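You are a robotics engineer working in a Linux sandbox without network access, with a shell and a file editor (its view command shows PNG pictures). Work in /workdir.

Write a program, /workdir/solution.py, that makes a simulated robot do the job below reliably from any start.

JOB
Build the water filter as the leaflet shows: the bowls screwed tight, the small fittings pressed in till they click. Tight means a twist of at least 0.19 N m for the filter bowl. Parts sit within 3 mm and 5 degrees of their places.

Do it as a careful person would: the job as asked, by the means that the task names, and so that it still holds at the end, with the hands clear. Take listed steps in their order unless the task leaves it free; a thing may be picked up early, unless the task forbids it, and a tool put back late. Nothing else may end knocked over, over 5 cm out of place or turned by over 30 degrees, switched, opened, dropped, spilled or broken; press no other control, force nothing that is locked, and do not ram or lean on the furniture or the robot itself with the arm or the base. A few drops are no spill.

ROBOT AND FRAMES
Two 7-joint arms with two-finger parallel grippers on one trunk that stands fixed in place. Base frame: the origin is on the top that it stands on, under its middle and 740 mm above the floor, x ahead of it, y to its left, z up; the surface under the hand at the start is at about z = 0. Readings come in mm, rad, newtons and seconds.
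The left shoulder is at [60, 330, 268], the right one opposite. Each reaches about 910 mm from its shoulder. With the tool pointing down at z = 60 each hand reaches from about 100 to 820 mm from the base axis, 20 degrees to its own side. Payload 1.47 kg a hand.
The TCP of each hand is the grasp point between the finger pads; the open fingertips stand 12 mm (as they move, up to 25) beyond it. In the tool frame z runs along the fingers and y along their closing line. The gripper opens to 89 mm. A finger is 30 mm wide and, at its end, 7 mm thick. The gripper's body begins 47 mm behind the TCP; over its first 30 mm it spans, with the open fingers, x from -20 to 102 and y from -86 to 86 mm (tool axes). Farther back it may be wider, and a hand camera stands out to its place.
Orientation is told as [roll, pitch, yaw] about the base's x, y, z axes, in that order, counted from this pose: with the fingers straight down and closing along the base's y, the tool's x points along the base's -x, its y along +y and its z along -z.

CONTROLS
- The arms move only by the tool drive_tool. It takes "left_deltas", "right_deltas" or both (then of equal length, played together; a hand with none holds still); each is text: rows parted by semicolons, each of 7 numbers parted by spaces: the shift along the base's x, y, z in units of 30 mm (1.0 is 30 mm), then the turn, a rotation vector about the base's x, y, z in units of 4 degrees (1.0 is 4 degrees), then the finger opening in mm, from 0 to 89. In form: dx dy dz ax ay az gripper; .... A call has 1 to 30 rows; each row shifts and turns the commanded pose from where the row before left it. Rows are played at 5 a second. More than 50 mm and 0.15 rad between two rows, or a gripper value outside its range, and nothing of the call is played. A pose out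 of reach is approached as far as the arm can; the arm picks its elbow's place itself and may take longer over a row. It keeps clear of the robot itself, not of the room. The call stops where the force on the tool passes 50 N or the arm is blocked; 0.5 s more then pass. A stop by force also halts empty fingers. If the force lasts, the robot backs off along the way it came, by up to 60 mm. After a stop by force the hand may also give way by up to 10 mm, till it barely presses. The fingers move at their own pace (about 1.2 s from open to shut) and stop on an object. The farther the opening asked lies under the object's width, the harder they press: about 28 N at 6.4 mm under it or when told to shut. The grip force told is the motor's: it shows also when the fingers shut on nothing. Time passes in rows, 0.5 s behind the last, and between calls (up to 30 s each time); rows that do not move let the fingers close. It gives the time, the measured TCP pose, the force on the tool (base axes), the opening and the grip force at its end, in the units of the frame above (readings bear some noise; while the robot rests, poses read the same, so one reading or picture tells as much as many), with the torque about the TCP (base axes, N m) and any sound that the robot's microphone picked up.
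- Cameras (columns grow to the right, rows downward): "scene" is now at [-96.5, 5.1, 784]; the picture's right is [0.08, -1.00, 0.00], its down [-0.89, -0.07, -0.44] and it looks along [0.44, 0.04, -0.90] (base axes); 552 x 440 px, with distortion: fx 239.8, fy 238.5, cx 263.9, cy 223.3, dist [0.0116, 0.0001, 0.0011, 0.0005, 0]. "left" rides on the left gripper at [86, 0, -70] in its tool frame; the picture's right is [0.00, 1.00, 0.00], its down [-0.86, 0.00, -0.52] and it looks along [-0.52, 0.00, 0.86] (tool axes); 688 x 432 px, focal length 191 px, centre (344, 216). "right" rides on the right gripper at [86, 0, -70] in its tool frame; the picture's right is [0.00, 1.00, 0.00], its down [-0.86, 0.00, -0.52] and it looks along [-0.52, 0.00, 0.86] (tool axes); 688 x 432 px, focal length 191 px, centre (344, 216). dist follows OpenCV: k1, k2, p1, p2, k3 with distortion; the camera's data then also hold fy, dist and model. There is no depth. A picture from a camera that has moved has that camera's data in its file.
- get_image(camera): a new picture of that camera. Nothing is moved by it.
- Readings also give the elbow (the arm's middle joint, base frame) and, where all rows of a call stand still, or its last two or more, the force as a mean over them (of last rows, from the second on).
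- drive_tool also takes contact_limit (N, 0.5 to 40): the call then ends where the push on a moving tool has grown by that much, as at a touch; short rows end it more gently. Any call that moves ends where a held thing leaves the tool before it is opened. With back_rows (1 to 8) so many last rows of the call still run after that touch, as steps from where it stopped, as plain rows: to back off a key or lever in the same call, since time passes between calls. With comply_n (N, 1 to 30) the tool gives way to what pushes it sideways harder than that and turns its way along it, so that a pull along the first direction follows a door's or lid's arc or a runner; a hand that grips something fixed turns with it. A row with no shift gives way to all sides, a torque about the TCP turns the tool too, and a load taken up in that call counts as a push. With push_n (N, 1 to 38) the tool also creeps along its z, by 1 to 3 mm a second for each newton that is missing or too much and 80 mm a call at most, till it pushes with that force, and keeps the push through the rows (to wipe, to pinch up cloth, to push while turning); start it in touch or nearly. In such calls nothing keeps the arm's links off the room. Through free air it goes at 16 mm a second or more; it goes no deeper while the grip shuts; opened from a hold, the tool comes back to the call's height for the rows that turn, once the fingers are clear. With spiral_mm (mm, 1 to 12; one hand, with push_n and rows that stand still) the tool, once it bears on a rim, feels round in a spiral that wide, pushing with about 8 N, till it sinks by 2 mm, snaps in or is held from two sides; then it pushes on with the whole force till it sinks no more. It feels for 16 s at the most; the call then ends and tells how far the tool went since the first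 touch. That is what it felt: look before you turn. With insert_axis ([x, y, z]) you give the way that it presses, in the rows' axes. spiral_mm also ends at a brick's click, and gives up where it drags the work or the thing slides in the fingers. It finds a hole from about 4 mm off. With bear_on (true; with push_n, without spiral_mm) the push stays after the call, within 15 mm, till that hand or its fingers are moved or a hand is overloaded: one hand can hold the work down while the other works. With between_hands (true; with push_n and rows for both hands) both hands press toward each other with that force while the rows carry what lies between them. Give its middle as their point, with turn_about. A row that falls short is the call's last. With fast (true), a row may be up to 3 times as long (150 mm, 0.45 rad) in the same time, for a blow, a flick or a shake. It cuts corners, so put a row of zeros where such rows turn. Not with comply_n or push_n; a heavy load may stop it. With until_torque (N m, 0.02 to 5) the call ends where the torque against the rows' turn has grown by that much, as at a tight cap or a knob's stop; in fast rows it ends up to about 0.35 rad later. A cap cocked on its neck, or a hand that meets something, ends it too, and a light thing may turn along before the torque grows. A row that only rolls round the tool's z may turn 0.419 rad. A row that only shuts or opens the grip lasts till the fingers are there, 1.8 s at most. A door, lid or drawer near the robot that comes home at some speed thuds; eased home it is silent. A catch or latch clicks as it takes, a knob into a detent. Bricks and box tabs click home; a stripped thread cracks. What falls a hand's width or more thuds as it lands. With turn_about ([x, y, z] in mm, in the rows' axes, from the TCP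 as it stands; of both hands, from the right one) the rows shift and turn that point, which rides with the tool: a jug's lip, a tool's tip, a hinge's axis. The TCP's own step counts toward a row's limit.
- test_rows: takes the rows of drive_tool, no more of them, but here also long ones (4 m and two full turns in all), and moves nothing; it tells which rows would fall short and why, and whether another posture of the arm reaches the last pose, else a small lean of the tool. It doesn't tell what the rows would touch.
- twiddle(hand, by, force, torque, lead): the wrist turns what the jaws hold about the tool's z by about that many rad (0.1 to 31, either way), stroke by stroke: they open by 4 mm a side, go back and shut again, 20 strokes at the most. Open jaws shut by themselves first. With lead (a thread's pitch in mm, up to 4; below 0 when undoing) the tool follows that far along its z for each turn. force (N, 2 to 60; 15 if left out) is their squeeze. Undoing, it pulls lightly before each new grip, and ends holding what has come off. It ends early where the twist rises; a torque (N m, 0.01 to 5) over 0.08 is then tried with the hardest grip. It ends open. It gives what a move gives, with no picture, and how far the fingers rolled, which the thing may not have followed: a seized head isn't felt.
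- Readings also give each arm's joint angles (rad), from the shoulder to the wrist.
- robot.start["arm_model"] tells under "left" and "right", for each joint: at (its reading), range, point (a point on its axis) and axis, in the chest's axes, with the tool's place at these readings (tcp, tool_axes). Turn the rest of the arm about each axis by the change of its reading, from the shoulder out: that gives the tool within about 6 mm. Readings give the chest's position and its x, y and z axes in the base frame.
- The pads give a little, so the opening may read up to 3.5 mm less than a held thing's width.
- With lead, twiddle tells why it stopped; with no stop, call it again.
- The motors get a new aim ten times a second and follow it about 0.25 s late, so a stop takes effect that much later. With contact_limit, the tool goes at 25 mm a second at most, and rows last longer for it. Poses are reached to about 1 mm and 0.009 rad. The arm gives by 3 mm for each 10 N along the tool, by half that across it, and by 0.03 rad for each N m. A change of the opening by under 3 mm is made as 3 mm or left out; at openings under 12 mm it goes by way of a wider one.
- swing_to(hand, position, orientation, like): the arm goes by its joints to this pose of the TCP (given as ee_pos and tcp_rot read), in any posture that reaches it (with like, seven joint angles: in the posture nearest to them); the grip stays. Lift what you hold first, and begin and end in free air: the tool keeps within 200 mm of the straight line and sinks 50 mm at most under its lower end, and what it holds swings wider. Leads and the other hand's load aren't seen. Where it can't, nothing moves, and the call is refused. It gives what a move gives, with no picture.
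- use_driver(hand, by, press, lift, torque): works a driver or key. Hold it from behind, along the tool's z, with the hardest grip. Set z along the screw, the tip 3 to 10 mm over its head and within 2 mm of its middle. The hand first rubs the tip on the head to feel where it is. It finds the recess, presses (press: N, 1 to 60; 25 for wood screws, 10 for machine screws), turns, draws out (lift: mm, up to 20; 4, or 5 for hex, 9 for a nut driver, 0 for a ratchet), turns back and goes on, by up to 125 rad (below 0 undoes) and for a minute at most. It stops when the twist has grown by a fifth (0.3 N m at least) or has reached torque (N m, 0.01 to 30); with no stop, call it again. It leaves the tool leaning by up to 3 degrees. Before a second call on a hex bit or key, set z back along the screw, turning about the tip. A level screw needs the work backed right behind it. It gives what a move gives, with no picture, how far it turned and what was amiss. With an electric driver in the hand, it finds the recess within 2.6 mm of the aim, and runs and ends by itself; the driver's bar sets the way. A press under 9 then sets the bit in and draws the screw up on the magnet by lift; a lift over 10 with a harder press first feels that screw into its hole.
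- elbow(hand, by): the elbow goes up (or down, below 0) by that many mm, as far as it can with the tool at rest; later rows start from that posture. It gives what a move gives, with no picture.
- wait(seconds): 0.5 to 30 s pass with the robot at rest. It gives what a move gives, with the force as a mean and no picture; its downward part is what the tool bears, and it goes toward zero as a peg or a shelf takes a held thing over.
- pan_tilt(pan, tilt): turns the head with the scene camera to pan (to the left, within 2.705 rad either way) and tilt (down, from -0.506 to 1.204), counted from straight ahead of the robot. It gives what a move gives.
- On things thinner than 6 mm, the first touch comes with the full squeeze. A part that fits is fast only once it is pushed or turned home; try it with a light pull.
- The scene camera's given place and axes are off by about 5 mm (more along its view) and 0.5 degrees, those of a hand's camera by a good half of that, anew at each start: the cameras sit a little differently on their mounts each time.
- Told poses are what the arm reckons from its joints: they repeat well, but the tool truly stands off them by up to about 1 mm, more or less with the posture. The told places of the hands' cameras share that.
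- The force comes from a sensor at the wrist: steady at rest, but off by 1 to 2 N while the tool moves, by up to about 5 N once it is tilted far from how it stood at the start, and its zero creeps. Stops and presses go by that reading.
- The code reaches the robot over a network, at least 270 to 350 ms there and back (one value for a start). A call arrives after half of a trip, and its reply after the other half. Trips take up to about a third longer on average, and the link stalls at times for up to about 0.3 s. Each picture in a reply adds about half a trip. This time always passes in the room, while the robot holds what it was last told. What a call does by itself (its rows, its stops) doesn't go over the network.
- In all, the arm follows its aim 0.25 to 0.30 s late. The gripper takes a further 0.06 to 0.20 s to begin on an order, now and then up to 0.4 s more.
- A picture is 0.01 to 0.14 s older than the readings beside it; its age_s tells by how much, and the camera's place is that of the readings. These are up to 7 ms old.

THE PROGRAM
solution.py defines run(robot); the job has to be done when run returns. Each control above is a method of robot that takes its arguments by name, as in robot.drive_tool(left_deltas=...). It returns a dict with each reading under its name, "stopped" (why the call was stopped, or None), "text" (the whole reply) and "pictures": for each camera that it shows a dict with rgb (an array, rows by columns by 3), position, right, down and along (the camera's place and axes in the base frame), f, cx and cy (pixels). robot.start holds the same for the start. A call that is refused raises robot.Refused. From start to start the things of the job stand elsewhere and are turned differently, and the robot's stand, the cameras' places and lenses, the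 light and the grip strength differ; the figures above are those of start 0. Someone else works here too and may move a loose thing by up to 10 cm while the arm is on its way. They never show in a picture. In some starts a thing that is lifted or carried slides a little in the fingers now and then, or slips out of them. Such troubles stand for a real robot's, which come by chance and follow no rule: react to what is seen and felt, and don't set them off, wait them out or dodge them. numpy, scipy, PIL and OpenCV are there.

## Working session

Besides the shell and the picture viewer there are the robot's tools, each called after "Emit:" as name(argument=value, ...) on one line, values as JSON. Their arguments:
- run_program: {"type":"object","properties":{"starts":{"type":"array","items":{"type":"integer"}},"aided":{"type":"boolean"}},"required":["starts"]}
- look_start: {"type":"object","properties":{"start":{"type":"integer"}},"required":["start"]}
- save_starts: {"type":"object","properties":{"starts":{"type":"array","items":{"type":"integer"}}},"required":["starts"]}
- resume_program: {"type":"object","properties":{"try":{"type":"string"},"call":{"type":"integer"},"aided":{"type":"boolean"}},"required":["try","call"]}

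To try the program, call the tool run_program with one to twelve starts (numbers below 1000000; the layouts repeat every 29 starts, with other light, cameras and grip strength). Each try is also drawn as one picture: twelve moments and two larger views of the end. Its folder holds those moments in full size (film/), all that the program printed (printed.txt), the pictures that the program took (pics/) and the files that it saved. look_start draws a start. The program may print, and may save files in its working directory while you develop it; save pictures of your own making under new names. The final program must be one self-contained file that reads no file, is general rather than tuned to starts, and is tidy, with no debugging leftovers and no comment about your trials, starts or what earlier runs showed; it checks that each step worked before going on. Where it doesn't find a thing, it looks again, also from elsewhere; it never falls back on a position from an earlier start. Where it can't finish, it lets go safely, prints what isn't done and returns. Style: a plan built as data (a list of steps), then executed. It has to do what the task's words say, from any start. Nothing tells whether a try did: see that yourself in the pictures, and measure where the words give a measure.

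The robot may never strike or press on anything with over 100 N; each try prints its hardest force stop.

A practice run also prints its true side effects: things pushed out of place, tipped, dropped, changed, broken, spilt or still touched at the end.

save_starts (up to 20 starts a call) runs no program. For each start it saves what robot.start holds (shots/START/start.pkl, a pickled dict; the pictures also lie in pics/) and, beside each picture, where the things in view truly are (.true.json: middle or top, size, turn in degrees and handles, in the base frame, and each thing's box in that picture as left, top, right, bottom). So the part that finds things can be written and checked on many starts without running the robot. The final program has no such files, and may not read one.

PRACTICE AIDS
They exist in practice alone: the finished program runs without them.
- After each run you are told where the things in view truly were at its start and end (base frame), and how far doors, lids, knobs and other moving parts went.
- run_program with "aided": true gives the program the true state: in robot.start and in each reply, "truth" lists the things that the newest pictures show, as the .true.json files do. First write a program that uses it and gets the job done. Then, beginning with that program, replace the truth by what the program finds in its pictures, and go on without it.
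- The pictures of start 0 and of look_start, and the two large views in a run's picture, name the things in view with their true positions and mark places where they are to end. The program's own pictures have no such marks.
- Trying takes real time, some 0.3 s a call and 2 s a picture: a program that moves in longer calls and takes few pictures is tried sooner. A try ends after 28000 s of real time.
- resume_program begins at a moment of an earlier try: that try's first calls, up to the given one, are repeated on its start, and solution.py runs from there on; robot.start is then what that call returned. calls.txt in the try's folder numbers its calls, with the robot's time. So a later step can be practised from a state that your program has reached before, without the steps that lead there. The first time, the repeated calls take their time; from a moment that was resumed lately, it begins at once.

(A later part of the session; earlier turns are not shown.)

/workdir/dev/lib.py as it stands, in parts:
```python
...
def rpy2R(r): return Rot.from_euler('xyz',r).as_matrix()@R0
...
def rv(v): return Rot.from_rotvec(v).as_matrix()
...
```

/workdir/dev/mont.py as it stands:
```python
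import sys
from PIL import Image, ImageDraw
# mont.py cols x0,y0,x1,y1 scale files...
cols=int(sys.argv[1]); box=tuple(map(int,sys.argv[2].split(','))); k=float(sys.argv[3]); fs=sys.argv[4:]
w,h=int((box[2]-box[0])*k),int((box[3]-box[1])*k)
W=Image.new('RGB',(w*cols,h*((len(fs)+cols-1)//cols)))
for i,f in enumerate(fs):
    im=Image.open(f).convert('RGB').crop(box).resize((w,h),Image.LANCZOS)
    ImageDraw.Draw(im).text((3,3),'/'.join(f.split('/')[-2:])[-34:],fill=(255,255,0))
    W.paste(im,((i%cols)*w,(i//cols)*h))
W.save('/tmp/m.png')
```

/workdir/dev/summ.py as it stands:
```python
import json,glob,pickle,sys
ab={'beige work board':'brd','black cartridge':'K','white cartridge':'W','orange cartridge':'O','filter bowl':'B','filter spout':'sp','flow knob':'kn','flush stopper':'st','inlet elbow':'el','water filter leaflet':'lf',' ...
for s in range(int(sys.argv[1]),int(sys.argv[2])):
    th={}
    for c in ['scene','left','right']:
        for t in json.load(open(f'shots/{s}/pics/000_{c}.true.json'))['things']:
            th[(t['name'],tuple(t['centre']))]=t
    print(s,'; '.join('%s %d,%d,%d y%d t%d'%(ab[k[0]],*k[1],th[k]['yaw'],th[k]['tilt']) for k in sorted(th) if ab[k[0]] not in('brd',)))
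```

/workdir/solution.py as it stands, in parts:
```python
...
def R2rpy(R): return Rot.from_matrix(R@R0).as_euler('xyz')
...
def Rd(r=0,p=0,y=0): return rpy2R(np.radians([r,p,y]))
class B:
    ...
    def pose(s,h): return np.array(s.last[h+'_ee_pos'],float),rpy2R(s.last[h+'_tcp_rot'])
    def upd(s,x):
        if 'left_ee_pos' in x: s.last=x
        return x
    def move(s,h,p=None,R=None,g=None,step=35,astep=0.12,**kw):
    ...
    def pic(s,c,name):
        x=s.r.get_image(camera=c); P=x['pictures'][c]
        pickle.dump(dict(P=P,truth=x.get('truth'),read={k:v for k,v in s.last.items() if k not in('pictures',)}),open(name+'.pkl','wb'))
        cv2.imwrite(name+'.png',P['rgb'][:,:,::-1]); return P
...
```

View /tmp/m.png

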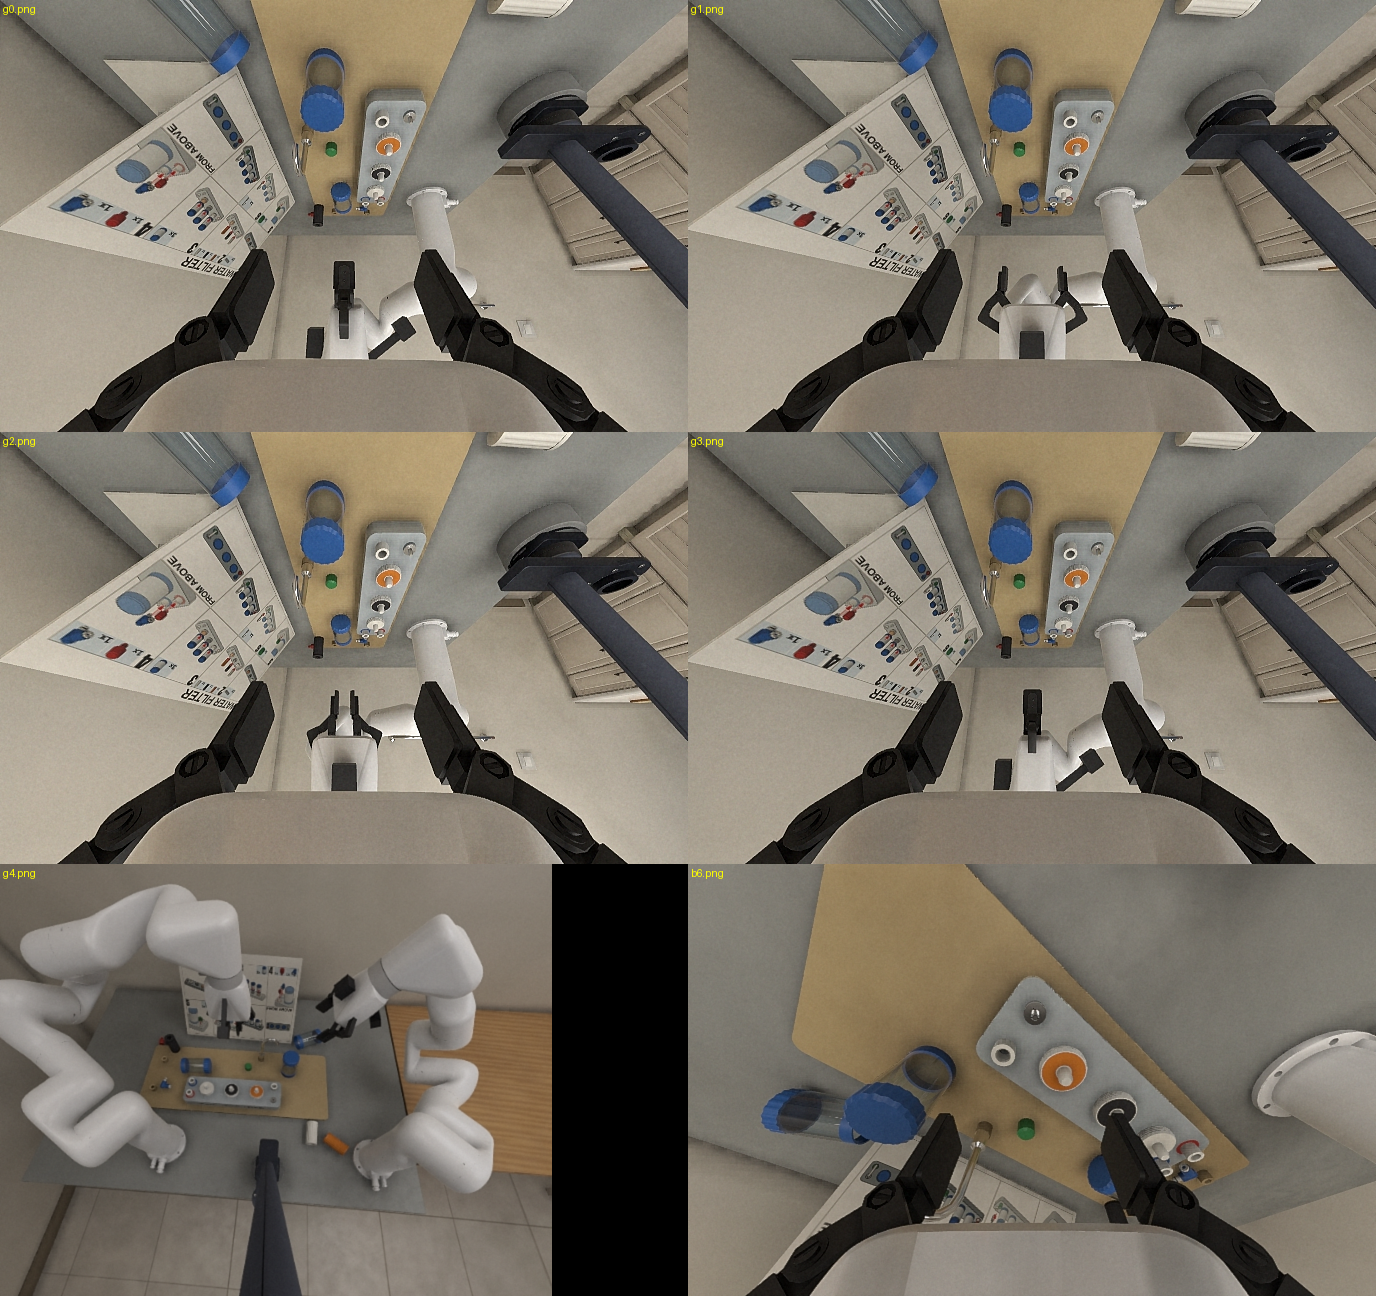

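```bash
cd /workdir; cat > dev/kin.py <<'E'
import numpy as np, pickle
from lib import *
class Arm:
    def __init__(s,start,h):
        m=start['arm_model'][h]; c=np.array(start['chest position'])
        s.at=np.array(m['at']); s.lim=np.array(m['range']); s.pt=np.array(m['point'])+c
        s.ax=np.array(m['axis']); s.ax/=np.linalg.norm(s.ax,axis=1)[:,None]
        s.tcp=np.array(m['tcp'])+c; s.R=np.array(m['tool_axes']).T
    def fk(s,q):
        R=np.eye(3); t=np.zeros(3); P=[];A=[]
        for i in range(7):
            P.append(R@s.pt[i]+t); A.append(R@s.ax[i])
            Ri=rv(s.ax[i]*(q[i]-s.at[i]))
            t=R@(s.pt[i]-Ri@s.pt[i])+t; R=R@Ri
        return R@s.tcp+t,R@s.R,np.array(P),np.array(A)
    def step(s,q,p,R,w=300.,it=4):
        for _ in range(it):
            p0,R0_,P,A=s.fk(q)
            J=np.vstack([np.cross(A,p0-P).T/w,A.T])
            e=np.r_[(p-p0)/w,Rot.from_matrix(R@R0_.T).as_rotvec()]
            q=np.clip(q+J.T@np.linalg.solve(J@J.T+1e-5*np.eye(6),e),s.lim[:,0],s.lim[:,1])
        return q
    def line(s,q,p,R,n=30):
        p0,R0_,_,_=s.fk(q); w=Rot.from_matrix(R@R0_.T).as_rotvec()
        for k in range(1,n+1): q=s.step(q,p0+(p-p0)*k/n,rv(w*k/n)@R0_)
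        return q
E
cat > dev/t1.py <<'E'
from kin import *
st=pickle.load(open('../shots/0/start.pkl','rb'))
A=Arm(st,'left')
np.set_printoptions(precision=3,suppress=True,linewidth=150)
q=np.array(st['left_joint angles']); pp=np.array(st['left_ee_pos']); RR=rpy2R(st['left_tcp_rot'])
for n in ['b0','b1','b2','b3','b4','b5','b6','b7','b8']:
    r=pickle.load(open(f'../runs/005_start0/{n}.pkl','rb'))['read']
    qt=np.array(r['left_joint angles']); p=np.array(r['left_ee_pos']); R=rpy2R(r['left_tcp_rot'])
    f=A.fk(qt)
    q=A.line(q,np.r_[pp[:2],max(pp[2],230)],RR); q=A.line(q,np.r_[p[:2],max(p[2],230)],R); q=A.line(q,p,R)
    print(n,'fk err',f[0]-p,np.degrees(Rot.from_matrix(f[1]@R.T).magnitude()).round(2),'pred',q,'true',qt)
    q=qt;pp=p;RR=R
for h in('left','right'):
    A=Arm(st,h); f=A.fk(np.zeros(7)); print(h,f[0],f[1].round(2),f[2].round(1),f[3].round(2),sep='\n')
E
cd dev; python3 t1.py
```

```text
b0 fk err [ 0.019 -0.133  0.586] 0.04 pred [ 1.639 -0.894 -0.758  2.692 -0.594  1.249 -1.821] true [ 1.639 -0.894 -0.757  2.691 -0.593  1.25  -1.82 ]
b1 fk err [ 0.146  0.284 -0.164] 0.08 pred [ 1.887 -1.978 -1.132  2.891 -1.249  2.074 -3.054] true [ 1.911 -2.021 -1.129  2.887 -1.26   2.119 -3.065]
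b2 fk err [ 0.08  -0.102  0.082] 0.07 pred [ 2.55  -2.025 -0.541  2.594 -0.834  2.468 -3.054] true [ 2.538 -2.021 -0.546  2.595 -0.836  2.459 -3.065]
b3 fk err [-0.119  0.035  0.068] 0.05 pred [ 2.17  -2.025 -1.151  2.27  -0.92   2.282 -3.054] true [ 2.166 -2.021 -1.155  2.271 -0.918  2.276 -3.065]
b4 fk err [0.232 0.168 0.543] 0.03 pred [ 2.39  -1.746 -1.045  2.629 -1.18   1.976 -2.796] true [ 2.36  -1.698 -1.052  2.632 -1.162  1.929 -2.815]
b5 fk err [ 0.179  0.19  -0.063] 0.04 pred [ 2.645 -1.288 -1.338  2.344 -1.206  1.531 -1.791] true [ 2.644 -1.285 -1.339  2.344 -1.204  1.529 -1.792]
b6 fk err [0.251 0.08  0.078] 0.06 pred [ 2.449 -1.032 -1.269  2.441 -1.001  1.347 -0.684] true [ 2.45  -1.037 -1.269  2.44  -1.004  1.351 -0.682]
b7 fk err [ 0.454 -0.177  0.179] 0.05 pred [ 1.609 -1.679 -1.101  2.869 -1.138  1.801 -0.994] true [ 1.609 -1.677 -1.101  2.868 -1.138  1.799 -0.995]
b8 fk err [0.538 0.345 0.261] 0.13 pred [ 1.719 -1.906 -0.943  3.12  -1.323  1.945 -1.578] true [ 1.604 -1.77  -0.904  3.129 -1.265  1.777 -1.623]
left
[ -40.952  329.924 1150.385]
[[-1.  0. -0.]
 [-0. -1. -0.]
 [-0.  0.  1.]]
[[  60.1  330.   268.1]
 [  60.1  330.   268.1]
 [  60.1  330.   561.1]
 [ 112.7  330.   561.1]
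 [  35.1  329.9  903.5]
 [  35.1  329.9  903.5]
 [ -40.9  329.9 1000.6]]
[[ 0.  0. -1.]
 [ 0.  1.  0.]
 [ 0. -0. -1.]
 [-0.  1. -0.]
 [ 0. -0. -1.]
 [-0.  1. -0.]
 [ 0.  0. -1.]]
right
[ -40.973 -330.077 1150.395]
[[-1.  0. -0.]
 [-0. -1. -0.]
 [-0. -0.  1.]]
[[  60.1 -330.   268.1]
 [  60.1 -330.   268.1]
 [  60.1 -330.   561.1]
 [ 112.6 -329.9  561.1]
 [  35.1 -330.   903.6]
 [  35.1 -330.   903.6]
 [ -41.  -330.1 1000.6]]
[[ 0.  0.  1.]
 [-0.  1.  0.]
 [-0. -0.  1.]
 [-0.  1. -0.]
 [-0. -0.  1.]
 [-0.  1.  0.]
 [-0. -0.  1.]]
```

```bash
cd /workdir/dev; cat > t2.py <<'E'
import numpy as np,pickle
np.set_printoptions(precision=1,suppress=True,linewidth=150)
pos=dict(baseL=(0,0),baseL2=(480,0),baseM2=(960,0),baseR=(0,384),baseR2=(480,384),sp=(960,384),el=(0,768),el2=(480,768),kn=(960,768),K=(0,1152),bowl=(480,1152),W=(960,1152))
def ray(n,u,v):
    P=pickle.load(open(f'../runs/004_start0/{n}.pkl','rb'))['P']
    u=(u-pos[n][0])/1.6+194;v=(v-pos[n][1])/1.6+40
    d=P['along']+P['right']*(u-P['cx'])/P['f']+P['down']*(v-P['cy'])/P['f']
    return P['position'],d/np.linalg.norm(d)
def tri(*o):
    A=0;b=0
    for n,u,v in o:
        c,d=ray(n,u,v);M=np.eye(3)-np.outer(d,d);A=A+M;b=b+M@c
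    return np.linalg.solve(A,b)-[246,135,0]
def pl(n,u,v,z):
    c,d=ray(n,u,v); return c+d*(z-c[2])/d[2]-[246,135,0]
print('redtop',tri(('baseL',314,135),('baseL2',792,118)))
print('bluetop',tri(('baseL',302,246),('baseL2',775,204)))
print('wpeg',tri(('baseL',166,205),('baseL2',657,185)))
print('opeg',tri(('baseR',392,582),('baseR2',862,607),('baseM2',1016,219)))
print('spsock',tri(('baseR',232,626),('baseR2',708,620)))
print('shaft',tri(('baseR',231,510),('baseR2',704,537)))
print('holder',tri(('el',377,887),('el2',771,1069)), pl('K',299,1199,24))
for z in (34,36,38,40): print(z,pl('baseL',200,54,z),pl('baseL',200,278,z),pl('baseL',360,160,z),pl('baseR',176,550,z),pl('baseR',350,433,z),pl('baseR',350,660,z))
for z in (44,46,48,50): print(z,pl('baseM2',1160,193,z),pl('baseM2',1251,193,z),pl('baseM2',1155,193,z),pl('baseM2',1256,193,z),pl('baseM2',1205,152,z),pl('baseM2',1205,229,z))
print('sock',pl('baseR',207,626,52),pl('baseR',258,626,52),pl('baseR',219,626,52),pl('baseR',247,626,52))
print('ring',pl('baseL',271,135,38),pl('baseL',310,90,38),pl('baseL',310,171,38))
print('shaft',pl('baseR',205,507,42),pl('baseR',258,507,42),pl('baseR',224,510,56),pl('baseR',238,510,56))
print('peg',pl('baseL',151,205,70),pl('baseL',181,205,70))
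print('hold',pl('el2',745,1069,24),pl('el2',798,1069,24),pl('el2',757,1069,24),pl('el2',785,1069,24))
print('K',pl('K',198,1355,80),pl('K',290,1355,80),pl('K',222,1355,80),pl('K',266,1355,80))
print('el',[pl('el2',u,v,16) for u,v in[(660,983),(674,983),(681,983),(699,986),(772,995),(755,908),(753,925),(735,915),(776,915),(725,975),(770,975),(702,966),(700,1007),(690,969),(690,998)]])
E
python3 t2.py
```

```text
redtop [-21.5 141.4  57.5]
bluetop [ 22.8 142.3  54.4]
wpeg [ 1.  88.4 67.3]
opeg [  0.6 -81.8  66.7]
spsock [  22.4 -140.9   54.1]
shaft [ -23.  -140.5   59. ]
holder [  2.7 286.5  21.7] [123. 276.  24.]
34 [-46.7 100.   34. ] [51.4 93.8 34. ] [ -9.3 168.1  34. ] [  -5.3 -165.5   34. ] [-46.8 -96.   34. ] [ 51.2 -77.8  34. ]
36 [-46.5 100.2  36. ] [50.2 94.1 36. ] [ -9.7 167.3  36. ] [  -5.7 -165.1   36. ] [-46.6 -96.6  36. ] [ 50.  -78.6  36. ]
38 [-46.3 100.5  38. ] [49.1 94.4 38. ] [-10.  166.6  38. ] [  -6.  -164.7   38. ] [-46.4 -97.1  38. ] [ 48.9 -79.4  38. ]
40 [-46.1 100.7  40. ] [47.9 94.7 40. ] [-10.3 165.9  40. ] [  -6.4 -164.3   40. ] [-46.2 -97.7  40. ] [ 47.7 -80.3  40. ]
44 [  6.3 -19.5  44. ] [ 6.6 26.  44. ] [  6.3 -22.   44. ] [ 6.7 28.5 44. ] [-16.1   2.7  44. ] [32.2  3.2 44. ]
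46 [  4.6 -19.2  46. ] [ 5.  25.6 46. ] [  4.6 -21.7  46. ] [ 5. 28. 46.] [-17.4   2.7  46. ] [30.1  3.1 46. ]
48 [  2.9 -18.9  48. ] [ 3.3 25.1 48. ] [  2.9 -21.3  48. ] [ 3.3 27.6 48. ] [-18.7   2.7  48. ] [28.   3.1 48. ]
50 [  1.3 -18.6  50. ] [ 1.6 24.7 50. ] [  1.3 -20.9  50. ] [ 1.6 27.1 50. ] [-20.    2.6  50. ] [25.9  3.1 50. ]
sock [  23.3 -151.7   52. ] [  23.3 -129.1   52. ] [  23.3 -146.4   52. ] [  23.3 -134.    52. ]
ring [-19.5 128.   38. ] [-35.3 142.1  38. ] [ -5.4 145.8  38. ]
shaft [ -22.8 -150.8   42. ] [ -22.8 -130.    42. ] [ -22.8 -142.7   56. ] [ -22.8 -137.8   56. ]
peg [ 0.1 83.8 70. ] [ 0.1 94.5 70. ]
hold [ 13.5 285.1  24. ] [ -7.3 285.1  24. ] [  8.8 285.1  24. ] [ -2.2 285.1  24. ]
K [176.7 233.5  80. ] [176.7 268.8  80. ] [176.7 242.8  80. ] [176.7 259.6  80. ]
el [array([ 44.8, 252.8,  16. ]), array([ 39.8, 252.8,  16. ]), array([ 37.3, 252.9,  16. ]), array([ 30.8, 254. ,  16. ]), array([  4.1, 257.5,  16. ]), array([ 11.9, 228.3,  16. ]), array([ 12.3, 233.4,  16. ]), array([ 18.3, 230.3,  16. ]), array([  5.1, 230.4,  16. ]), array([ 21.4, 250. ,  16. ]), array([  5.4, 250. ,  16. ]), array([ 29.5, 246.7,  16. ]), array([ 30.8, 262.2,  16. ]), array([ 33.7, 247.8,  16. ]), array([ 34.3, 258.6,  16. ])]
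```

```bash
cd /workdir
cat > dev/e4.py <<'E'
import sys; sys.path.insert(0,'/workdir/dev')
from kin import *
np.set_printoptions(precision=2,suppress=True,linewidth=150)
def best_q(A,p,R,q0):
    rng=np.random.default_rng(0); out=[]
    for k in range(25):
        q=q0+rng.normal(size=7)*(0.8 if k else 0)
        q=np.clip(q,A.lim[:,0],A.lim[:,1])
        for _ in range(8):
            qn=A.step(q,p,R,it=1); d=qn-q; q=q+d*min(1,0.5/abs(d).max())
        q=A.step(q,p,R,it=10); f=A.fk(q)
        if np.linalg.norm(f[0]-p)<1 and Rot.from_matrix(f[1]@R.T).magnitude()<.01:
            m=np.minimum(q-A.lim[:,0],A.lim[:,1]-q).min()
            out.append((-min(m,.6)*3+0.1*np.abs(q-q0).sum()-min(f[2][3][2],450)/200,tuple(q)))
    return np.array(min(out)[1])
class C(B):
    def __init__(s,r):
        B.__init__(s,r); s.A={h:Arm(r.start,h) for h in('left','right')}
    def show(s,tag,h,x,t0=None):
        extra=[l for l in x['text'].split('\n') if not any(l.startswith(k) for k in('time','left_','right_','chest','head','left joints','right joints'))]
        print(tag,'t',x['time'],'real %.1f'%(time.time()-t0) if t0 else '',x[h+'_ee_pos'],np.degrees(x[h+'_tcp_rot']),'F',x[h+'_ft_force'],'M',x[h+'_moment'],'gap',x[h+'_finger_gap'],x[h+'_gripper_force'],extra,flush=True)
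    def swing(s,h,p,R):
        q=best_q(s.A[h],np.array(p,float),R,np.array(s.last[h+'_joint angles'])); q0=np.array(s.last[h+'_joint angles']); t0=time.time(); ts=s.last['time']
        x=s.upd(s.r.swing_to(hand=h,position=list(map(float,p)),orientation=R2rpy(R).tolist(),like=q.tolist()))
        s.show('swing dq %.2f dt %.1f err %.2f'%(abs(q-q0).max(),x['time']-ts,abs(q-x[h+'_joint angles']).max()),h,x,t0)
    def mv(s,tag,h,*a,**k):
        t0=time.time(); x=s.move(h,*a,**k); s.show(tag,h,x,t0); return x
    def call(s,tag,h,f,**k):
        t0=time.time(); x=s.upd(getattr(s.r,f)(**k)); s.show(tag,h,x,t0); return x
    def still(s,tag,h,n=2,**k):
        return s.call(tag,h,'drive_tool',**{h+'_deltas':';'.join(['0 0 0 0 0 0 %g'%s.g[h]]*n)},**k)
    def truth(s,*names):
        t0=time.time(); x=s.r.get_image(camera='scene')
        print('   TRUTH %.1f'%(time.time()-t0),[(t['name'],t['centre'],t['yaw'],t['tilt']) for t in x['truth'] if any(n in t['name'] for n in names)],flush=True)
E
cat > dev/e5.py <<'E'
import sys; sys.path.insert(0,'/workdir/dev')
from e4 import *
def run(robot):
    b=C(robot); h='right'
    b.call('wait',h,'wait',seconds=5)
    b.swing('left',[330,430,300],Rd(0,0,0))
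    R=Rd(0,0,60)
    b.swing(h,[228,-180,200],R)
    b.mv('down',h,[228,-180,78],g=55)
    b.mv('close',h,g=20)
    b.mv('lift',h,[228,-180,190]); b.pic(h,'held_w')
    b.mv('over',h,[246,120,190]); b.mv('over',h,[246,120,150]); b.pic(h,'over_w')
    b.mv('ins',h,[246,120,110],step=10,contact_limit=6)
    b.truth('white')
    b.still('push',h,8,push_n=15); b.truth('white','base')
    b.mv('open',h,g=55); b.mv('up',h,[246,120,230]); b.truth('white'); b.pic(h,'done_w')
    b.mv('tobowl',h,[358,-155,230],g=80); b.pic(h,'pre_b')
    b.mv('down',h,[358,-155,104])
    b.mv('close',h,g=40)
    b.mv('lift',h,[358,-155,250]); b.pic(h,'held_b')
    b.mv('over',h,[246,120,250]); b.pic(h,'over_b'); b.mv('over',h,[246,120,160]); b.pic(h,'over_b2')
    b.mv('ins',h,[246,120,120],step=10,contact_limit=6)
    b.truth('bowl')
    x=b.call('tw',h,'twiddle',hand=h,by=6.28,force=15,torque=0.3,lead=3); b.truth('bowl','base'); b.pic(h,'tw1')
E
cp dev/e5.py solution.py
```

```text
(no output)
```

Emit:
run_program(starts=[15], aided=true)

```text
start 15: the program ran to its end; ended at 87 s after 33 calls; force stops 0; side effects: none; picture: runs/006_start15/film.png
truly, at the start (base frame, mm): white cartridge middle [228.0, -180.0, 44.0], turned -90.0 degrees; black cartridge middle [193.0, 283.0, 44.0], turned -95.0 degrees; orange cartridge middle [290.0, -290.0, 44.0], turned -101.0 degrees; filter bowl middle [391.0, 239.0, 36.0], turned 48.0 degrees; filter bowl middle [358.0, -155.0, 57.0], turned -90.0 degrees; filter bowl middle [371.0, -280.0, 36.0], turned -90.0 degrees; filter spout middle [403.0, -77.0, 76.0], turned 0.0 degrees; inlet elbow middle [193.0, 234.0, 16.0], turned 25.0 degrees; flush stopper middle [418.0, 314.0, 17.0], turned -73.0 degrees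; flow knob middle [348.0, 124.0, 19.0], turned -29.0 degrees; water filter leaflet middle [580.0, 8.0, 133.0], turned -96.0 degrees; filter base middle [246.0, 35.0, 39.0], turned -90.0 degrees; beige work board middle [308.0, 35.0, 12.0], turned -90.0 degrees
truly, at the end (base frame, mm): white cartridge middle [246.0, 122.0, 88.0], turned -90.0 degrees; black cartridge middle [193.0, 283.0, 44.0], turned -95.0 degrees; orange cartridge middle [290.0, -290.0, 44.0], turned -101.0 degrees; filter bowl middle [391.0, 239.0, 37.0], turned 160.0 degrees; filter bowl middle [245.0, 122.0, 94.0], turned -88.0 degrees; filter bowl middle [371.0, -280.0, 36.0], turned -90.0 degrees; filter spout middle [402.0, -81.0, 75.0], turned 0.0 degrees; inlet elbow middle [193.0, 234.0, 16.0], turned 26.0 degrees; flush stopper middle [418.0, 313.0, 18.0], turned -73.0 degrees; flow knob middle [348.0, 124.0, 19.0], turned -29.0 degrees; filter base middle [246.0, 34.0, 39.0], turned -90.0 degrees; beige work board middle [308.0, 35.0, 12.0], turned -90.0 degrees; water filter leaflet middle [580.0, 8.0, 133.0], turned -96.0 degrees
line, as far along as the tool got"]
   TRUTH 2.8 [('white cartridge', [245.0, 122.0, 100.0], -90.0, 1)]
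push t 25.0 real 6.1 [246.0, 121.5, 128.3] [ 0.29 -0.92 59.87] F [0.7, 4.9, 1.6] M [0.35, -0.03, 0.0] gap 34.6 28.1 ['right hand out of reach, approached as far as the arm can: row 3 (row 3: joint 1 at its end (1 is at the shoulder); short by 0.0 mm and 0.0 rad)']
   TRUTH 2.5 [('white cartridge', [246.0, 122.0, 93.0], -90.0, 1), ('filter base', [246.0, 35.0, 39.0], -90.0, 0)]
open t 27.5 real 5.5 [245.7, 121.3, 127.9] [ 0.29 -1.03 59.87] F [0.1, 0.0, 0.3] M [-0.01, 0.04, 0.01] gap 54.4 0.1 []
up t 29.1 real 2.2 [245.0, 119.0, 228.2] [-0.11 -0.11 59.93] F [0.1, -0.2, 0.3] M [0.02, 0.01, 0.01] gap 54.4 0.1 []
   TRUTH 1.5 [('white cartridge', [246.0, 123.0, 88.0], -90.0, 0)]
tobowl t 33.1 real 2.8 [358.1, -155.1, 229.6] [-0.11 -0.11 59.93] F [0.2, 0.0, 0.1] M [-0.02, 0.05, 0.01] gap 79.6 0.2 []
down t 35.4 real 1.6 [358.1, -154.2, 104.7] [ 0.    0.   59.93] F [0.1, -0.1, 0.5] M [0.0, 0.01, 0.0] gap 79.6 0.1 []
close t 37.1 real 3.1 [358.1, -154.1, 104.7] [-0.11 -0.11 59.93] F [0.0, -0.1, 0.6] M [0.03, -0.01, 0.0] gap 56.9 27.7 []
lift t 39.0 real 4.8 [358.5, -156.1, 250.5] [-0.11 -0.11 59.93] F [0.0, -0.1, -0.9] M [0.01, 0.01, -0.01] gap 56.9 27.9 []
over t 42.5 real 5.1 [245.5, 120.5, 248.6] [-0.11 -0.11 59.93] F [-0.1, -0.3, -0.6] M [0.04, -0.01, 0.0] gap 56.9 28.1 []
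over t 44.5 real 2.6 [246.9, 120.2, 161.0] [-0.11 -0.11 59.93] F [0.3, -0.1, -0.6] M [0.02, 0.06, 0.0] gap 56.9 27.4 []
STOP stopped in row 4 (right hand): the force on the tool changed by as much as was asked; the commanded pose now lies on the row's line, as far along as the tool got
ins t 47.1 real 4.3 [245.4, 121.8, 144.5] [ 0.06 -0.29 59.87] F [0.9, 3.2, 0.0] M [-0.09, -0.02, 0.02] gap 56.9 27.8 ["stopped in row 4 (right hand): the force on the tool changed by as much as was asked; the commanded pose now lies on the row's line, as far along as the tool got"]
   TRUTH 1.9 [('filter bowl', [391.0, 239.0, 37.0], -79.0, 90), ('filter bowl', [245.0, 122.0, 97.0], -90.0, 0), ('filter bowl', [371.0, -280.0, 36.0], -90.0, 89)]
tw t 85.4 real 87.4 [244.0, 122.8, 143.7] [  0.23  -0.52 109.61] F [0.0, -0.2, -0.1] M [0.02, 0.02, 0.01] gap 70.9 0.0 ['fingers rolled: 6.283', 'strokes: 7']
   TRUTH 1.9 [('filter bowl', [391.0, 239.0, 37.0], 160.0, 90), ('filter bowl', [245.0, 122.0, 94.0], -88.0, 0), ('filter bowl', [371.0, -280.0, 36.0], -90.0, 89), ('filter base', [246.0, 34.0, 39.0], -90.0, 0)]
```

```bash
cd /workdir/runs/006_start15; head -9 printed.txt | cut -c1-330; python3 ../../dev/mont.py 3 174,60,514,370 1.3 held_w.png over_w.png done_w.png pre_b.png over_b.png tw1.png
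```

```text
wait t 5.8 real 10.4 [342.5, -190.2, 359.5] [0. 0. 0.] F [-0.1, 0.0, 0.1] M [-0.01, -0.02, 0.0] gap 88.9 0.0 []
swing dq 1.04 dt 2.5 err 0.04 t 8.3 real 5.5 [330.2, 429.7, 299.8] [ 0.   -0.23  0.  ] F [0.1, 0.1, 0.3] M [-0.01, 0.01, 0.0] gap 88.9 0.0 []
swing dq 0.78 dt 2.4 err 0.04 t 10.7 real 4.1 [227.8, -180.4, 199.7] [-0.11  0.11 60.05] F [-0.2, -0.3, 0.1] M [0.02, -0.02, 0.0] gap 88.9 0.0 []
down t 12.4 real 2.4 [228.5, -179.7, 78.6] [ 0.    0.29 59.93] F [0.0, 0.0, 0.1] M [-0.01, -0.01, 0.01] gap 54.7 0.0 []
close t 14.1 real 4.4 [228.4, -179.6, 78.7] [-0.11  0.11 59.93] F [-0.3, -0.2, 0.4] M [0.03, 0.0, 0.01] gap 34.6 27.7 []
lift t 15.7 real 4.4 [227.7, -180.5, 189.2] [-0.11  0.11 59.93] F [0.1, 0.1, -0.3] M [-0.02, 0.03, -0.01] gap 34.6 28.0 []
over t 19.1 real 6.9 [246.0, 120.7, 190.8] [-0.11  0.   59.93] F [0.1, -0.4, -0.6] M [0.04, 0.01, 0.0] gap 34.6 28.5 []
over t 20.4 real 3.6 [245.6, 119.6, 149.8] [-0.11  0.11 59.93] F [-0.2, -0.1, -0.1] M [0.01, -0.02, -0.01] gap 34.6 27.9 []
STOP stopped in row 3 (right hand): the force on the tool changed by as much as was asked; the commanded pose now lies on the row's line, as far along as the tool got
```

View /tmp/m.png

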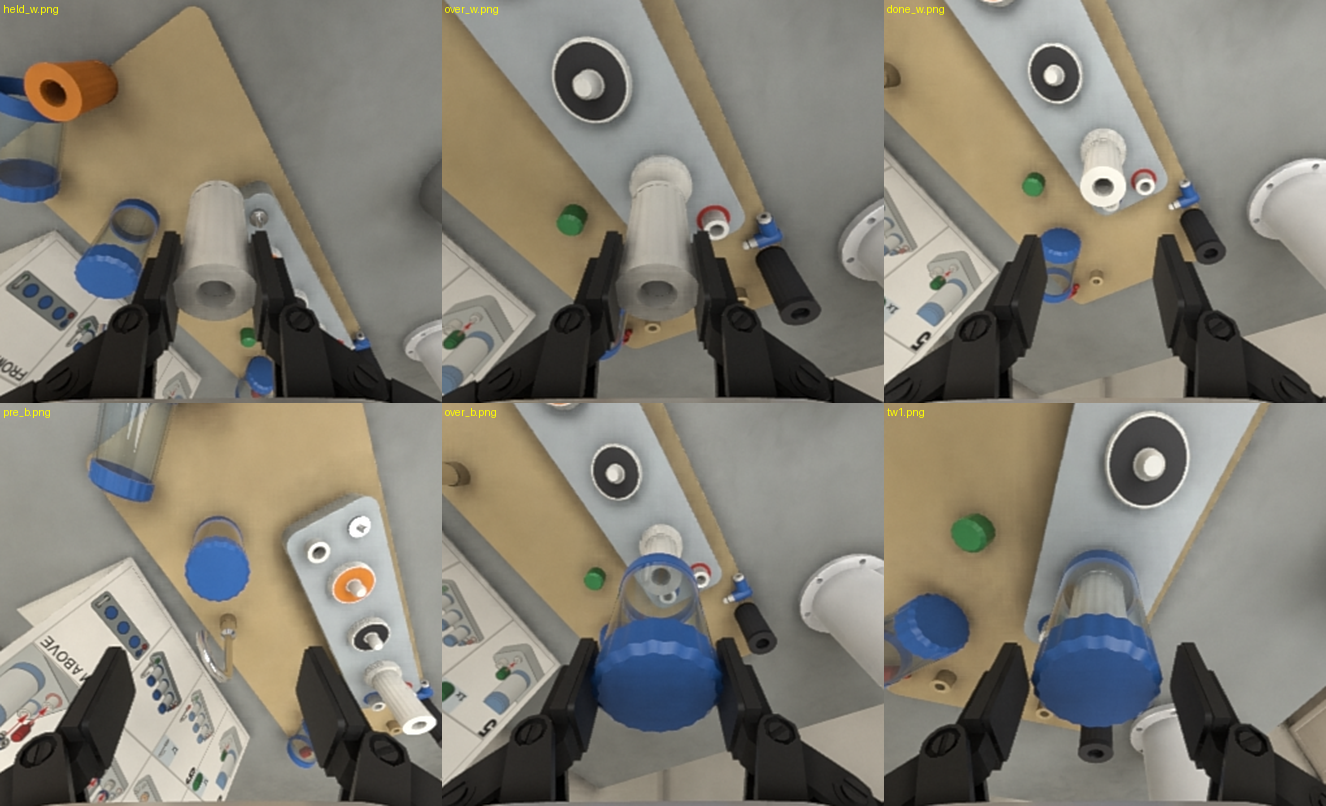

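```bash
cd /workdir; cat > dev/e6.py <<'E'
import sys; sys.path.insert(0,'/workdir/dev')
from e4 import *
def run(robot):
    st=pickle.load(open('/workdir/shots/15/start.pkl','rb'))
    print(robot.start.keys())
    if 'arm_model' not in robot.start: robot.start.update(arm_model=st['arm_model'])
    b=C(robot); h='right'
    print(b.last['right_joint angles'])
    def turn(tag,deg,per,lead=3,**k):
        n=int(np.ceil(abs(deg)/per)); a=deg/n
        return b.call(tag,h,'drive_tool',right_deltas=';'.join(['0 0 %.4f 0 0 %.4f %g'%(a/360*lead/30,a/4,b.g[h])]*n),**k)
    b.mv('centre',h,[246,122.5,143],Rd(0,0,100),g=70)
    for k in range(12):
        b.mv('close',h,g=45)
        done=False
        for j in range(3):
            x=turn('turn',-45,9,until_torque=0.1)
            if x['stopped']: done=True;break
        print(x['right_joint angles']); b.truth('bowl')
        if done: break
        b.mv('open',h,g=68); turn('back',135,23,lead=0)
    for j in range(8):
        x=turn('fine',-4,2)
        if abs(x['right_moment'][2])>0.45: break
    b.truth('bowl','base')
    b.mv('open',h,g=70); b.mv('up',h,[246,122,230]); b.truth('bowl','base'); b.pic(h,'tight')
    # knob
    b.swing(h,[348,124,200],Rd(0,0,0))
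    b.mv('down',h,[348,124,37],g=45); b.mv('close',h,g=15); b.mv('up',h,[348,124,200]); b.pic(h,'held_k')
    b.swing(h,[224,-107,160],Rd(0,0,90)); b.truth('knob'); b.pic(h,'over_k'); print(b.last['right_joint angles'])
    b.mv('down',h,[224,-107,92]); b.truth('knob')
    b.mv('ins',h,[224,-107,60],step=4,contact_limit=4); b.truth('knob')
    b.still('push',h,5,push_n=10); b.truth('knob')
    b.still('push',h,5,push_n=20); b.truth('knob')
    b.still('push',h,5,push_n=30); b.truth('knob','base')
    p=b.pose(h)[0]; b.mv('pull',h,p+[0,0,4],step=1,contact_limit=5); b.truth('knob','base')
    b.mv('open',h,g=45); b.mv('up',h,[224,-107,220]); b.pic(h,'done_k')
E
cp dev/e6.py solution.py; tail -3 runs/006_start15/calls.txt
```

```text
31 85.4 s twiddle
32 85.7 s get_image
33 86.2 s get_image
```

Emit:
resume_program(try="006_start15", call=31, aided=true)

```text
start 15: the program ran to its end; ended at 208 s after 80 calls; force stops 0; side effects: none; picture: runs/007_start15/film.png
truly, at the start (base frame, mm): white cartridge middle [228.0, -180.0, 44.0], turned -90.0 degrees; black cartridge middle [193.0, 283.0, 44.0], turned -95.0 degrees; orange cartridge middle [290.0, -290.0, 44.0], turned -101.0 degrees; filter bowl middle [391.0, 239.0, 36.0], turned 48.0 degrees; filter bowl middle [358.0, -155.0, 57.0], turned -90.0 degrees; filter bowl middle [371.0, -280.0, 36.0], turned -90.0 degrees; filter spout middle [403.0, -77.0, 76.0], turned 0.0 degrees; inlet elbow middle [193.0, 234.0, 16.0], turned 25.0 degrees; flush stopper middle [418.0, 314.0, 17.0], turned -73.0 degrees; flow knob middle [348.0, 124.0, 19.0], turned -29.0 degrees; water filter leaflet middle [580.0, 8.0, 133.0], turned -96.0 degrees; filter base middle [246.0, 35.0,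 39.0], turned -90.0 degrees; beige work board middle [308.0, 35.0, 12.0], turned -90.0 degrees
truly, at the end (base frame, mm): white cartridge middle [247.0, 123.0, 88.0], turned -90.0 degrees; black cartridge middle [194.0, 283.0, 44.0], turned -95.0 degrees; orange cartridge middle [291.0, -290.0, 44.0], turned -101.0 degrees; filter bowl middle [392.0, 239.0, 37.0], turned 141.0 degrees; filter bowl middle [246.0, 122.0, 89.0], turned -90.0 degrees; filter bowl middle [371.0, -280.0, 36.0], turned -90.0 degrees; filter spout middle [402.0, -81.0, 75.0], turned -1.0 degrees; inlet elbow middle [194.0, 234.0, 16.0], turned 26.0 degrees; flush stopper middle [419.0, 314.0, 18.0], turned -73.0 degrees; flow knob middle [353.0, 39.0, 19.0], turned -33.0 degrees; filter base middle [247.0, 34.0, 39.0], turned -90.0 degrees; beige work board middle [309.0, 35.0, 12.0], turned -90.0 degrees; water filter leaflet middle [580.0, 8.0, 133.0], turned -96.0 degrees
3.0] M [0.04, 3.17, 0.74] gap 15.1 0.1 []
up t 182.5 real 4.1 [354.4, 118.3, 173.4] [ 0.06  0.17 -0.17] F [0.1, -0.3, 0.0] M [0.02, 0.02, 0.0] gap 15.1 0.1 []
swing dq 3.99 dt 6.3 err 0.01 t 188.8 real 6.3 [224.0, -106.8, 160.1] [ 0.   -0.11 89.9 ] F [0.2, -0.1, -0.1] M [0.02, 0.01, 0.02] gap 15.1 0.1 []
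   TRUTH 1.4 [('flow knob', [353.0, 39.0, 19.0], -33.0, 0)]
[1.04, -0.614, -0.103, 2.787, -0.072, 0.965, 2.569]
down t 191.3 real 1.8 [223.5, -107.1, 91.8] [ 0.11  0.11 89.9 ] F [0.1, 0.2, 0.1] M [-0.05, 0.02, 0.01] gap 15.1 0.1 []
   TRUTH 1.4 [('flow knob', [353.0, 39.0, 19.0], -33.0, 0)]
STOP stopped in row 7 (right hand): the force on the tool changed by as much as was asked; the commanded pose now lies on the row's line, as far along as the tool got
ins t 194.2 real 4.7 [224.6, -107.4, 71.1] [ 0.   0.  89.9] F [-0.4, -0.4, 0.9] M [0.01, 0.02, 0.01] gap 15.1 0.1 ["stopped in row 7 (right hand): the force on the tool changed by as much as was asked; the commanded pose now lies on the row's line, as far along as the tool got"]
   TRUTH 2.8 [('flow knob', [353.0, 39.0, 19.0], -33.0, 0)]
push t 196.6 real 7.3 [225.0, -107.2, 71.1] [ 0.17  0.   90.01] F [-2.2, -3.6, 9.1] M [-0.07, 0.14, 0.04] gap 15.1 1.2 []
   TRUTH 2.5 [('flow knob', [353.0, 39.0, 19.0], -33.0, 0)]
push t 199.1 real 7.1 [224.7, -107.1, 70.8] [ 0.4  -0.06 90.01] F [-3.3, -8.3, 20.1] M [-0.17, 0.32, 0.08] gap 15.5 1.4 []
   TRUTH 2.4 [('flow knob', [353.0, 39.0, 19.0], -33.0, 0)]
push t 201.5 real 6.9 [225.4, -107.0, 70.8] [ 0.63  0.11 90.13] F [-5.1, -11.9, 29.1] M [-0.26, 0.45, 0.13] gap 15.8 2.5 []
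   TRUTH 2.4 [('flow knob', [353.0, 39.0, 19.0], -33.0, 0), ('filter base', [247.0, 34.0, 39.0], -90.0, 0)]
STOP stopped in row 2 (right hand): the force on the tool changed by as much as was asked; the commanded pose now lies on the row's line, as far along as the tool got
pull t 203.4 real 4.4 [225.0, -106.7, 71.0] [ 0.52  0.17 90.24] F [0.0, -1.6, 3.0] M [-0.01, 0.0, 0.02] gap 14.8 0.1 ["stopped in row 2 (right hand): the force on the tool changed by as much as was asked; the commanded pose now lies on the row's line, as far along as the tool got"]
   TRUTH 2.0 [('flow knob', [353.0, 39.0, 19.0], -33.0, 0), ('filter base', [247.0, 34.0, 39.0], -90.0, 0)]
open t 205.6 real 5.4 [223.5, -107.3, 70.4] [ 0.    0.17 90.3 ] F [-2.2, 0.8, -0.7] M [0.02, 0.08, 0.06] gap 44.6 0.1 []
up t 207.5 real 3.4 [224.5, -107.4, 220.7] [-0.23  0.   90.13] F [0.2, 0.0, 0.0] M [-0.01, 0.03, 0.01] gap 44.6 0.0 []
```

```bash
cd /workdir/runs/007_start15; head -52 printed.txt | sed "s/('filter bowl', \[3[^)]*),\?//g; s/real [0-9.]*//" | cut -c1-230
```

```text
dict_keys(['stopped', 'text', 'time', 'left_ee_pos', 'left_tcp_rot', 'left_ft_force', 'left_mean force', 'left_moment', 'left_finger_gap', 'left_gripper_force', 'left_joint angles', 'left_elbow', 'right_ee_pos', 'right_tcp_rot', '
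[3.056, -0.897, -1.602, 2.03, -0.955, 1.258, 3.065]
centre t 86.5  [246.3, 122.9, 144.0] [  0.23  -0.57 109.61] F [0.0, -0.1, 0.2] M [0.0, 0.01, 0.01] gap 70.9 0.1 ['right hand out of reach, approached as far as the arm can: row 1 (row 1: joint 1, 7 at its end (1 is at the shoulder
close t 88.2  [245.0, 122.9, 144.2] [ -0.17  -0.29 109.78] F [-1.9, -3.4, 1.7] M [0.05, 0.02, -0.01] gap 56.5 27.7 []
turn t 89.3  [245.1, 122.9, 144.2] [ -0.11  -0.29 108.46] F [-4.1, -3.5, 1.5] M [0.04, -0.03, 0.03] gap 56.5 28.1 ['right hand out of reach, approached as far as the arm can: row 1 (row 1: joint 1, 7 at its end (1 is at the should
turn t 90.4  [245.2, 122.9, 144.2] [ -0.11  -0.29 107.72] F [-4.1, -2.8, 1.0] M [0.04, -0.03, 0.0] gap 56.5 28.3 ['right hand out of reach, approached as far as the arm can: row 1 (row 1: joint 1, 7 at its end (1 is at the shoulde
turn t 91.6  [245.4, 122.9, 144.2] [ -0.11  -0.46 104.62] F [-3.6, 0.5, 0.2] M [-0.04, 0.0, 0.03] gap 56.5 28.1 ['right hand out of reach, approached as far as the arm can: row 1 (row 1: joint 1, 7 at its end (1 is at the shoulder
[3.068, -0.719, -1.691, 2.049, -0.805, 1.133, 3.06]
   TRUTH 2.7 [ ('filter bowl', [246.0, 122.0, 94.0], -94.0, 0), ]
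open t 93.7  [247.9, 122.5, 144.6] [ -0.11  -0.46 104.51] F [0.1, -0.1, 0.0] M [0.02, 0.01, 0.0] gap 67.7 0.0 []
back t 95.8  [250.0, 122.4, 145.8] [  -0.11   -0.57 -124.62] F [0.3, -0.3, 0.3] M [0.02, 0.05, 0.01] gap 67.7 0.0 ['right hand out of reach, approached as far as the arm can: row 6 (row 6: joint 1 at its end (1 is at the shoulder)
close t 97.5  [247.4, 124.0, 147.0] [  -0.34   -0.29 -124.62] F [-3.7, 4.4, 0.2] M [-0.04, -0.04, 0.02] gap 56.9 27.6 []
turn t 99.3  [248.5, 121.8, 146.8] [  -0.29   -0.17 -169.6 ] F [-1.2, -3.0, 5.1] M [-0.06, 0.05, 0.05] gap 56.9 28.1 []
turn t 101.2  [248.0, 119.8, 146.7] [ -0.17  -0.17 145.59] F [-3.5, -10.5, 7.2] M [0.06, 0.0, 0.08] gap 56.9 27.6 []
turn t 103.2  [246.4, 118.9, 146.2] [  0.     0.   103.71] F [-5.6, -8.9, 7.4] M [-0.15, -0.01, 0.07] gap 56.9 28.3 ['right hand out of reach, approached as far as the arm can: row 5 (row 5: joint 1, 7 at its end (1 is at the shou
[3.06, -0.691, -1.696, 2.054, -0.775, 1.127, 3.056]
   TRUTH 2.4 [ ('filter bowl', [245.0, 122.0, 93.0], 138.0, 0), ]
open t 105.6  [246.4, 118.9, 146.2] [  0.     0.   103.71] F [0.1, -0.1, 0.4] M [0.01, 0.02, 0.0] gap 68.0 0.1 []
back t 107.7  [249.8, 120.7, 144.1] [  -0.11   -0.4  -121.52] F [0.2, -0.2, -0.1] M [0.02, 0.05, 0.0] gap 68.0 0.0 []
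close t 109.2  [246.5, 123.0, 146.3] [  -0.4    -0.29 -121.52] F [-4.5, 4.1, 1.4] M [0.02, 0.07, -0.01] gap 56.9 27.6 []
turn t 111.0  [247.2, 121.9, 146.0] [  -0.4    -0.63 -166.39] F [-4.0, -0.2, 3.6] M [-0.08, 0.04, 0.05] gap 56.9 27.9 []
turn t 112.9  [247.1, 120.7, 145.7] [ -0.29  -0.8  148.8 ] F [-4.2, -3.6, 5.2] M [-0.06, 0.22, 0.02] gap 56.9 28.4 []
turn t 114.8  [246.2, 119.8, 145.4] [ -0.23  -0.63 103.82] F [-6.1, -6.7, 6.5] M [0.03, 0.0, 0.06] gap 56.9 28.2 []
[3.056, -0.689, -1.696, 2.059, -0.778, 1.114, 3.056]
   TRUTH 2.0 [ ('filter bowl', [246.0, 122.0, 92.0], 4.0, 0), ]
open t 117.0  [245.9, 119.8, 145.3] [ -0.29  -0.52 103.82] F [0.0, -0.2, 0.0] M [0.03, 0.0, 0.01] gap 68.0 0.0 []
back t 119.1  [250.1, 120.8, 142.6] [  -0.52   -0.52 -121.64] F [0.2, -0.3, 0.2] M [0.03, 0.04, 0.0] gap 68.0 0.0 []
close t 120.8  [246.5, 122.8, 144.3] [  -0.92   -0.4  -121.52] F [-4.6, 3.9, 1.4] M [0.04, 0.07, 0.02] gap 56.9 28.1 []
turn t 122.7  [246.9, 121.8, 143.8] [  -0.8    -0.69 -166.33] F [-4.0, 0.6, 1.3] M [0.29, 0.2, 0.03] gap 56.9 28.2 []
turn t 124.5  [246.9, 121.2, 143.5] [ -0.52  -0.57 148.74] F [-4.7, -2.8, 2.8] M [0.19, 0.04, 0.04] gap 56.9 27.9 []
turn t 126.4  [246.5, 120.7, 143.3] [ -0.29  -0.69 103.71] F [-5.7, -2.2, 3.1] M [0.02, 0.08, 0.05] gap 56.9 27.7 []
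[3.058, -0.693, -1.7, 2.063, -0.785, 1.107, 3.061]
   TRUTH 1.9 [ ('filter bowl', [246.0, 122.0, 92.0], -131.0, 0), ]
open t 128.9  [246.0, 120.7, 143.1] [ -0.46  -0.69 103.76] F [0.1, -0.1, 0.0] M [0.01, 0.03, 0.01] gap 68.0 0.1 []
back t 131.3  [250.0, 120.8, 141.8] [  -0.52   -0.57 -121.47] F [0.1, -0.2, 0.1] M [0.02, 0.02, 0.0] gap 68.0 0.3 []
close t 132.8  [246.9, 122.6, 143.4] [  -0.8   -0.4 -121.3] F [-4.5, 3.7, 1.3] M [0.06, 0.09, 0.02] gap 56.9 28.0 []
turn t 134.8  [247.3, 121.9, 143.0] [  -0.69   -0.69 -166.1 ] F [-3.8, -1.6, 3.8] M [0.19, 0.2, 0.03] gap 56.9 27.5 []
turn t 137.1  [246.9, 121.1, 142.6] [ -0.52  -0.74 148.8 ] F [-4.9, -4.5, 4.9] M [0.23, -0.09, 0.05] gap 56.9 27.9 []
turn t 139.1  [246.4, 120.6, 142.3] [ -0.29  -0.8  103.99] F [-5.9, -3.8, 5.1] M [0.02, 0.02, 0.05] gap 56.9 27.7 []
[3.058, -0.693, -1.702, 2.066, -0.787, 1.103, 3.058]
   TRUTH 2.0 [ ('filter bowl', [246.0, 122.0, 91.0], 95.0, 0), ]
open t 141.5  [246.2, 120.6, 142.3] [ -0.4   -0.8  103.99] F [0.0, 0.1, 0.2] M [-0.03, 0.01, 0.01] gap 68.0 0.1 []
back t 143.6  [250.2, 120.9, 139.9] [  -0.23   -0.4  -121.41] F [-0.2, -0.4, 0.2] M [0.05, -0.02, 0.0] gap 68.0 0.0 []
close t 145.2  [247.0, 122.5, 141.7] [  -0.57   -0.17 -121.41] F [-4.0, 3.2, 1.4] M [0.1, 0.08, 0.01] gap 56.9 28.0 []
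turn t 147.6  [247.5, 122.1, 141.0] [  -0.52   -0.69 -166.5 ] F [-3.4, 1.0, 3.4] M [-0.04, 0.0, 0.04] gap 56.9 27.9 []
turn t 149.4  [247.4, 121.0, 141.0] [ -0.4   -0.92 148.74] F [-4.3, -3.8, 5.0] M [0.22, -0.02, 0.05] gap 56.9 27.9 []
turn t 151.3  [246.5, 120.5, 140.4] [ -0.29  -0.92 103.71] F [-5.6, -0.7, 4.1] M [0.0, -0.01, 0.05] gap 56.9 28.0 []
[3.06, -0.691, -1.709, 2.068, -0.787, 1.094, 3.061]
   TRUTH 1.8 [ ('filter bowl', [246.0, 122.0, 90.0], -40.0, 0), ]
open t 153.8  [246.4, 120.5, 140.3] [ -0.29  -0.92 103.71] F [0.3, -0.2, 0.3] M [0.02, 0.05, 0.01] gap 68.0 0.0 []
back t 155.9  [250.4, 121.0, 138.7] [  -0.29   -0.52 -121.3 ] F [0.0, -0.1, 0.0] M [-0.01, 0.02, 0.0] gap 68.0 0.1 []
close t 157.7  [247.1, 122.8, 140.4] [  -0.57   -0.29 -121.3 ] F [-4.9, 3.9, 1.3] M [0.06, 0.1, -0.01] gap 56.9 27.8 []
```

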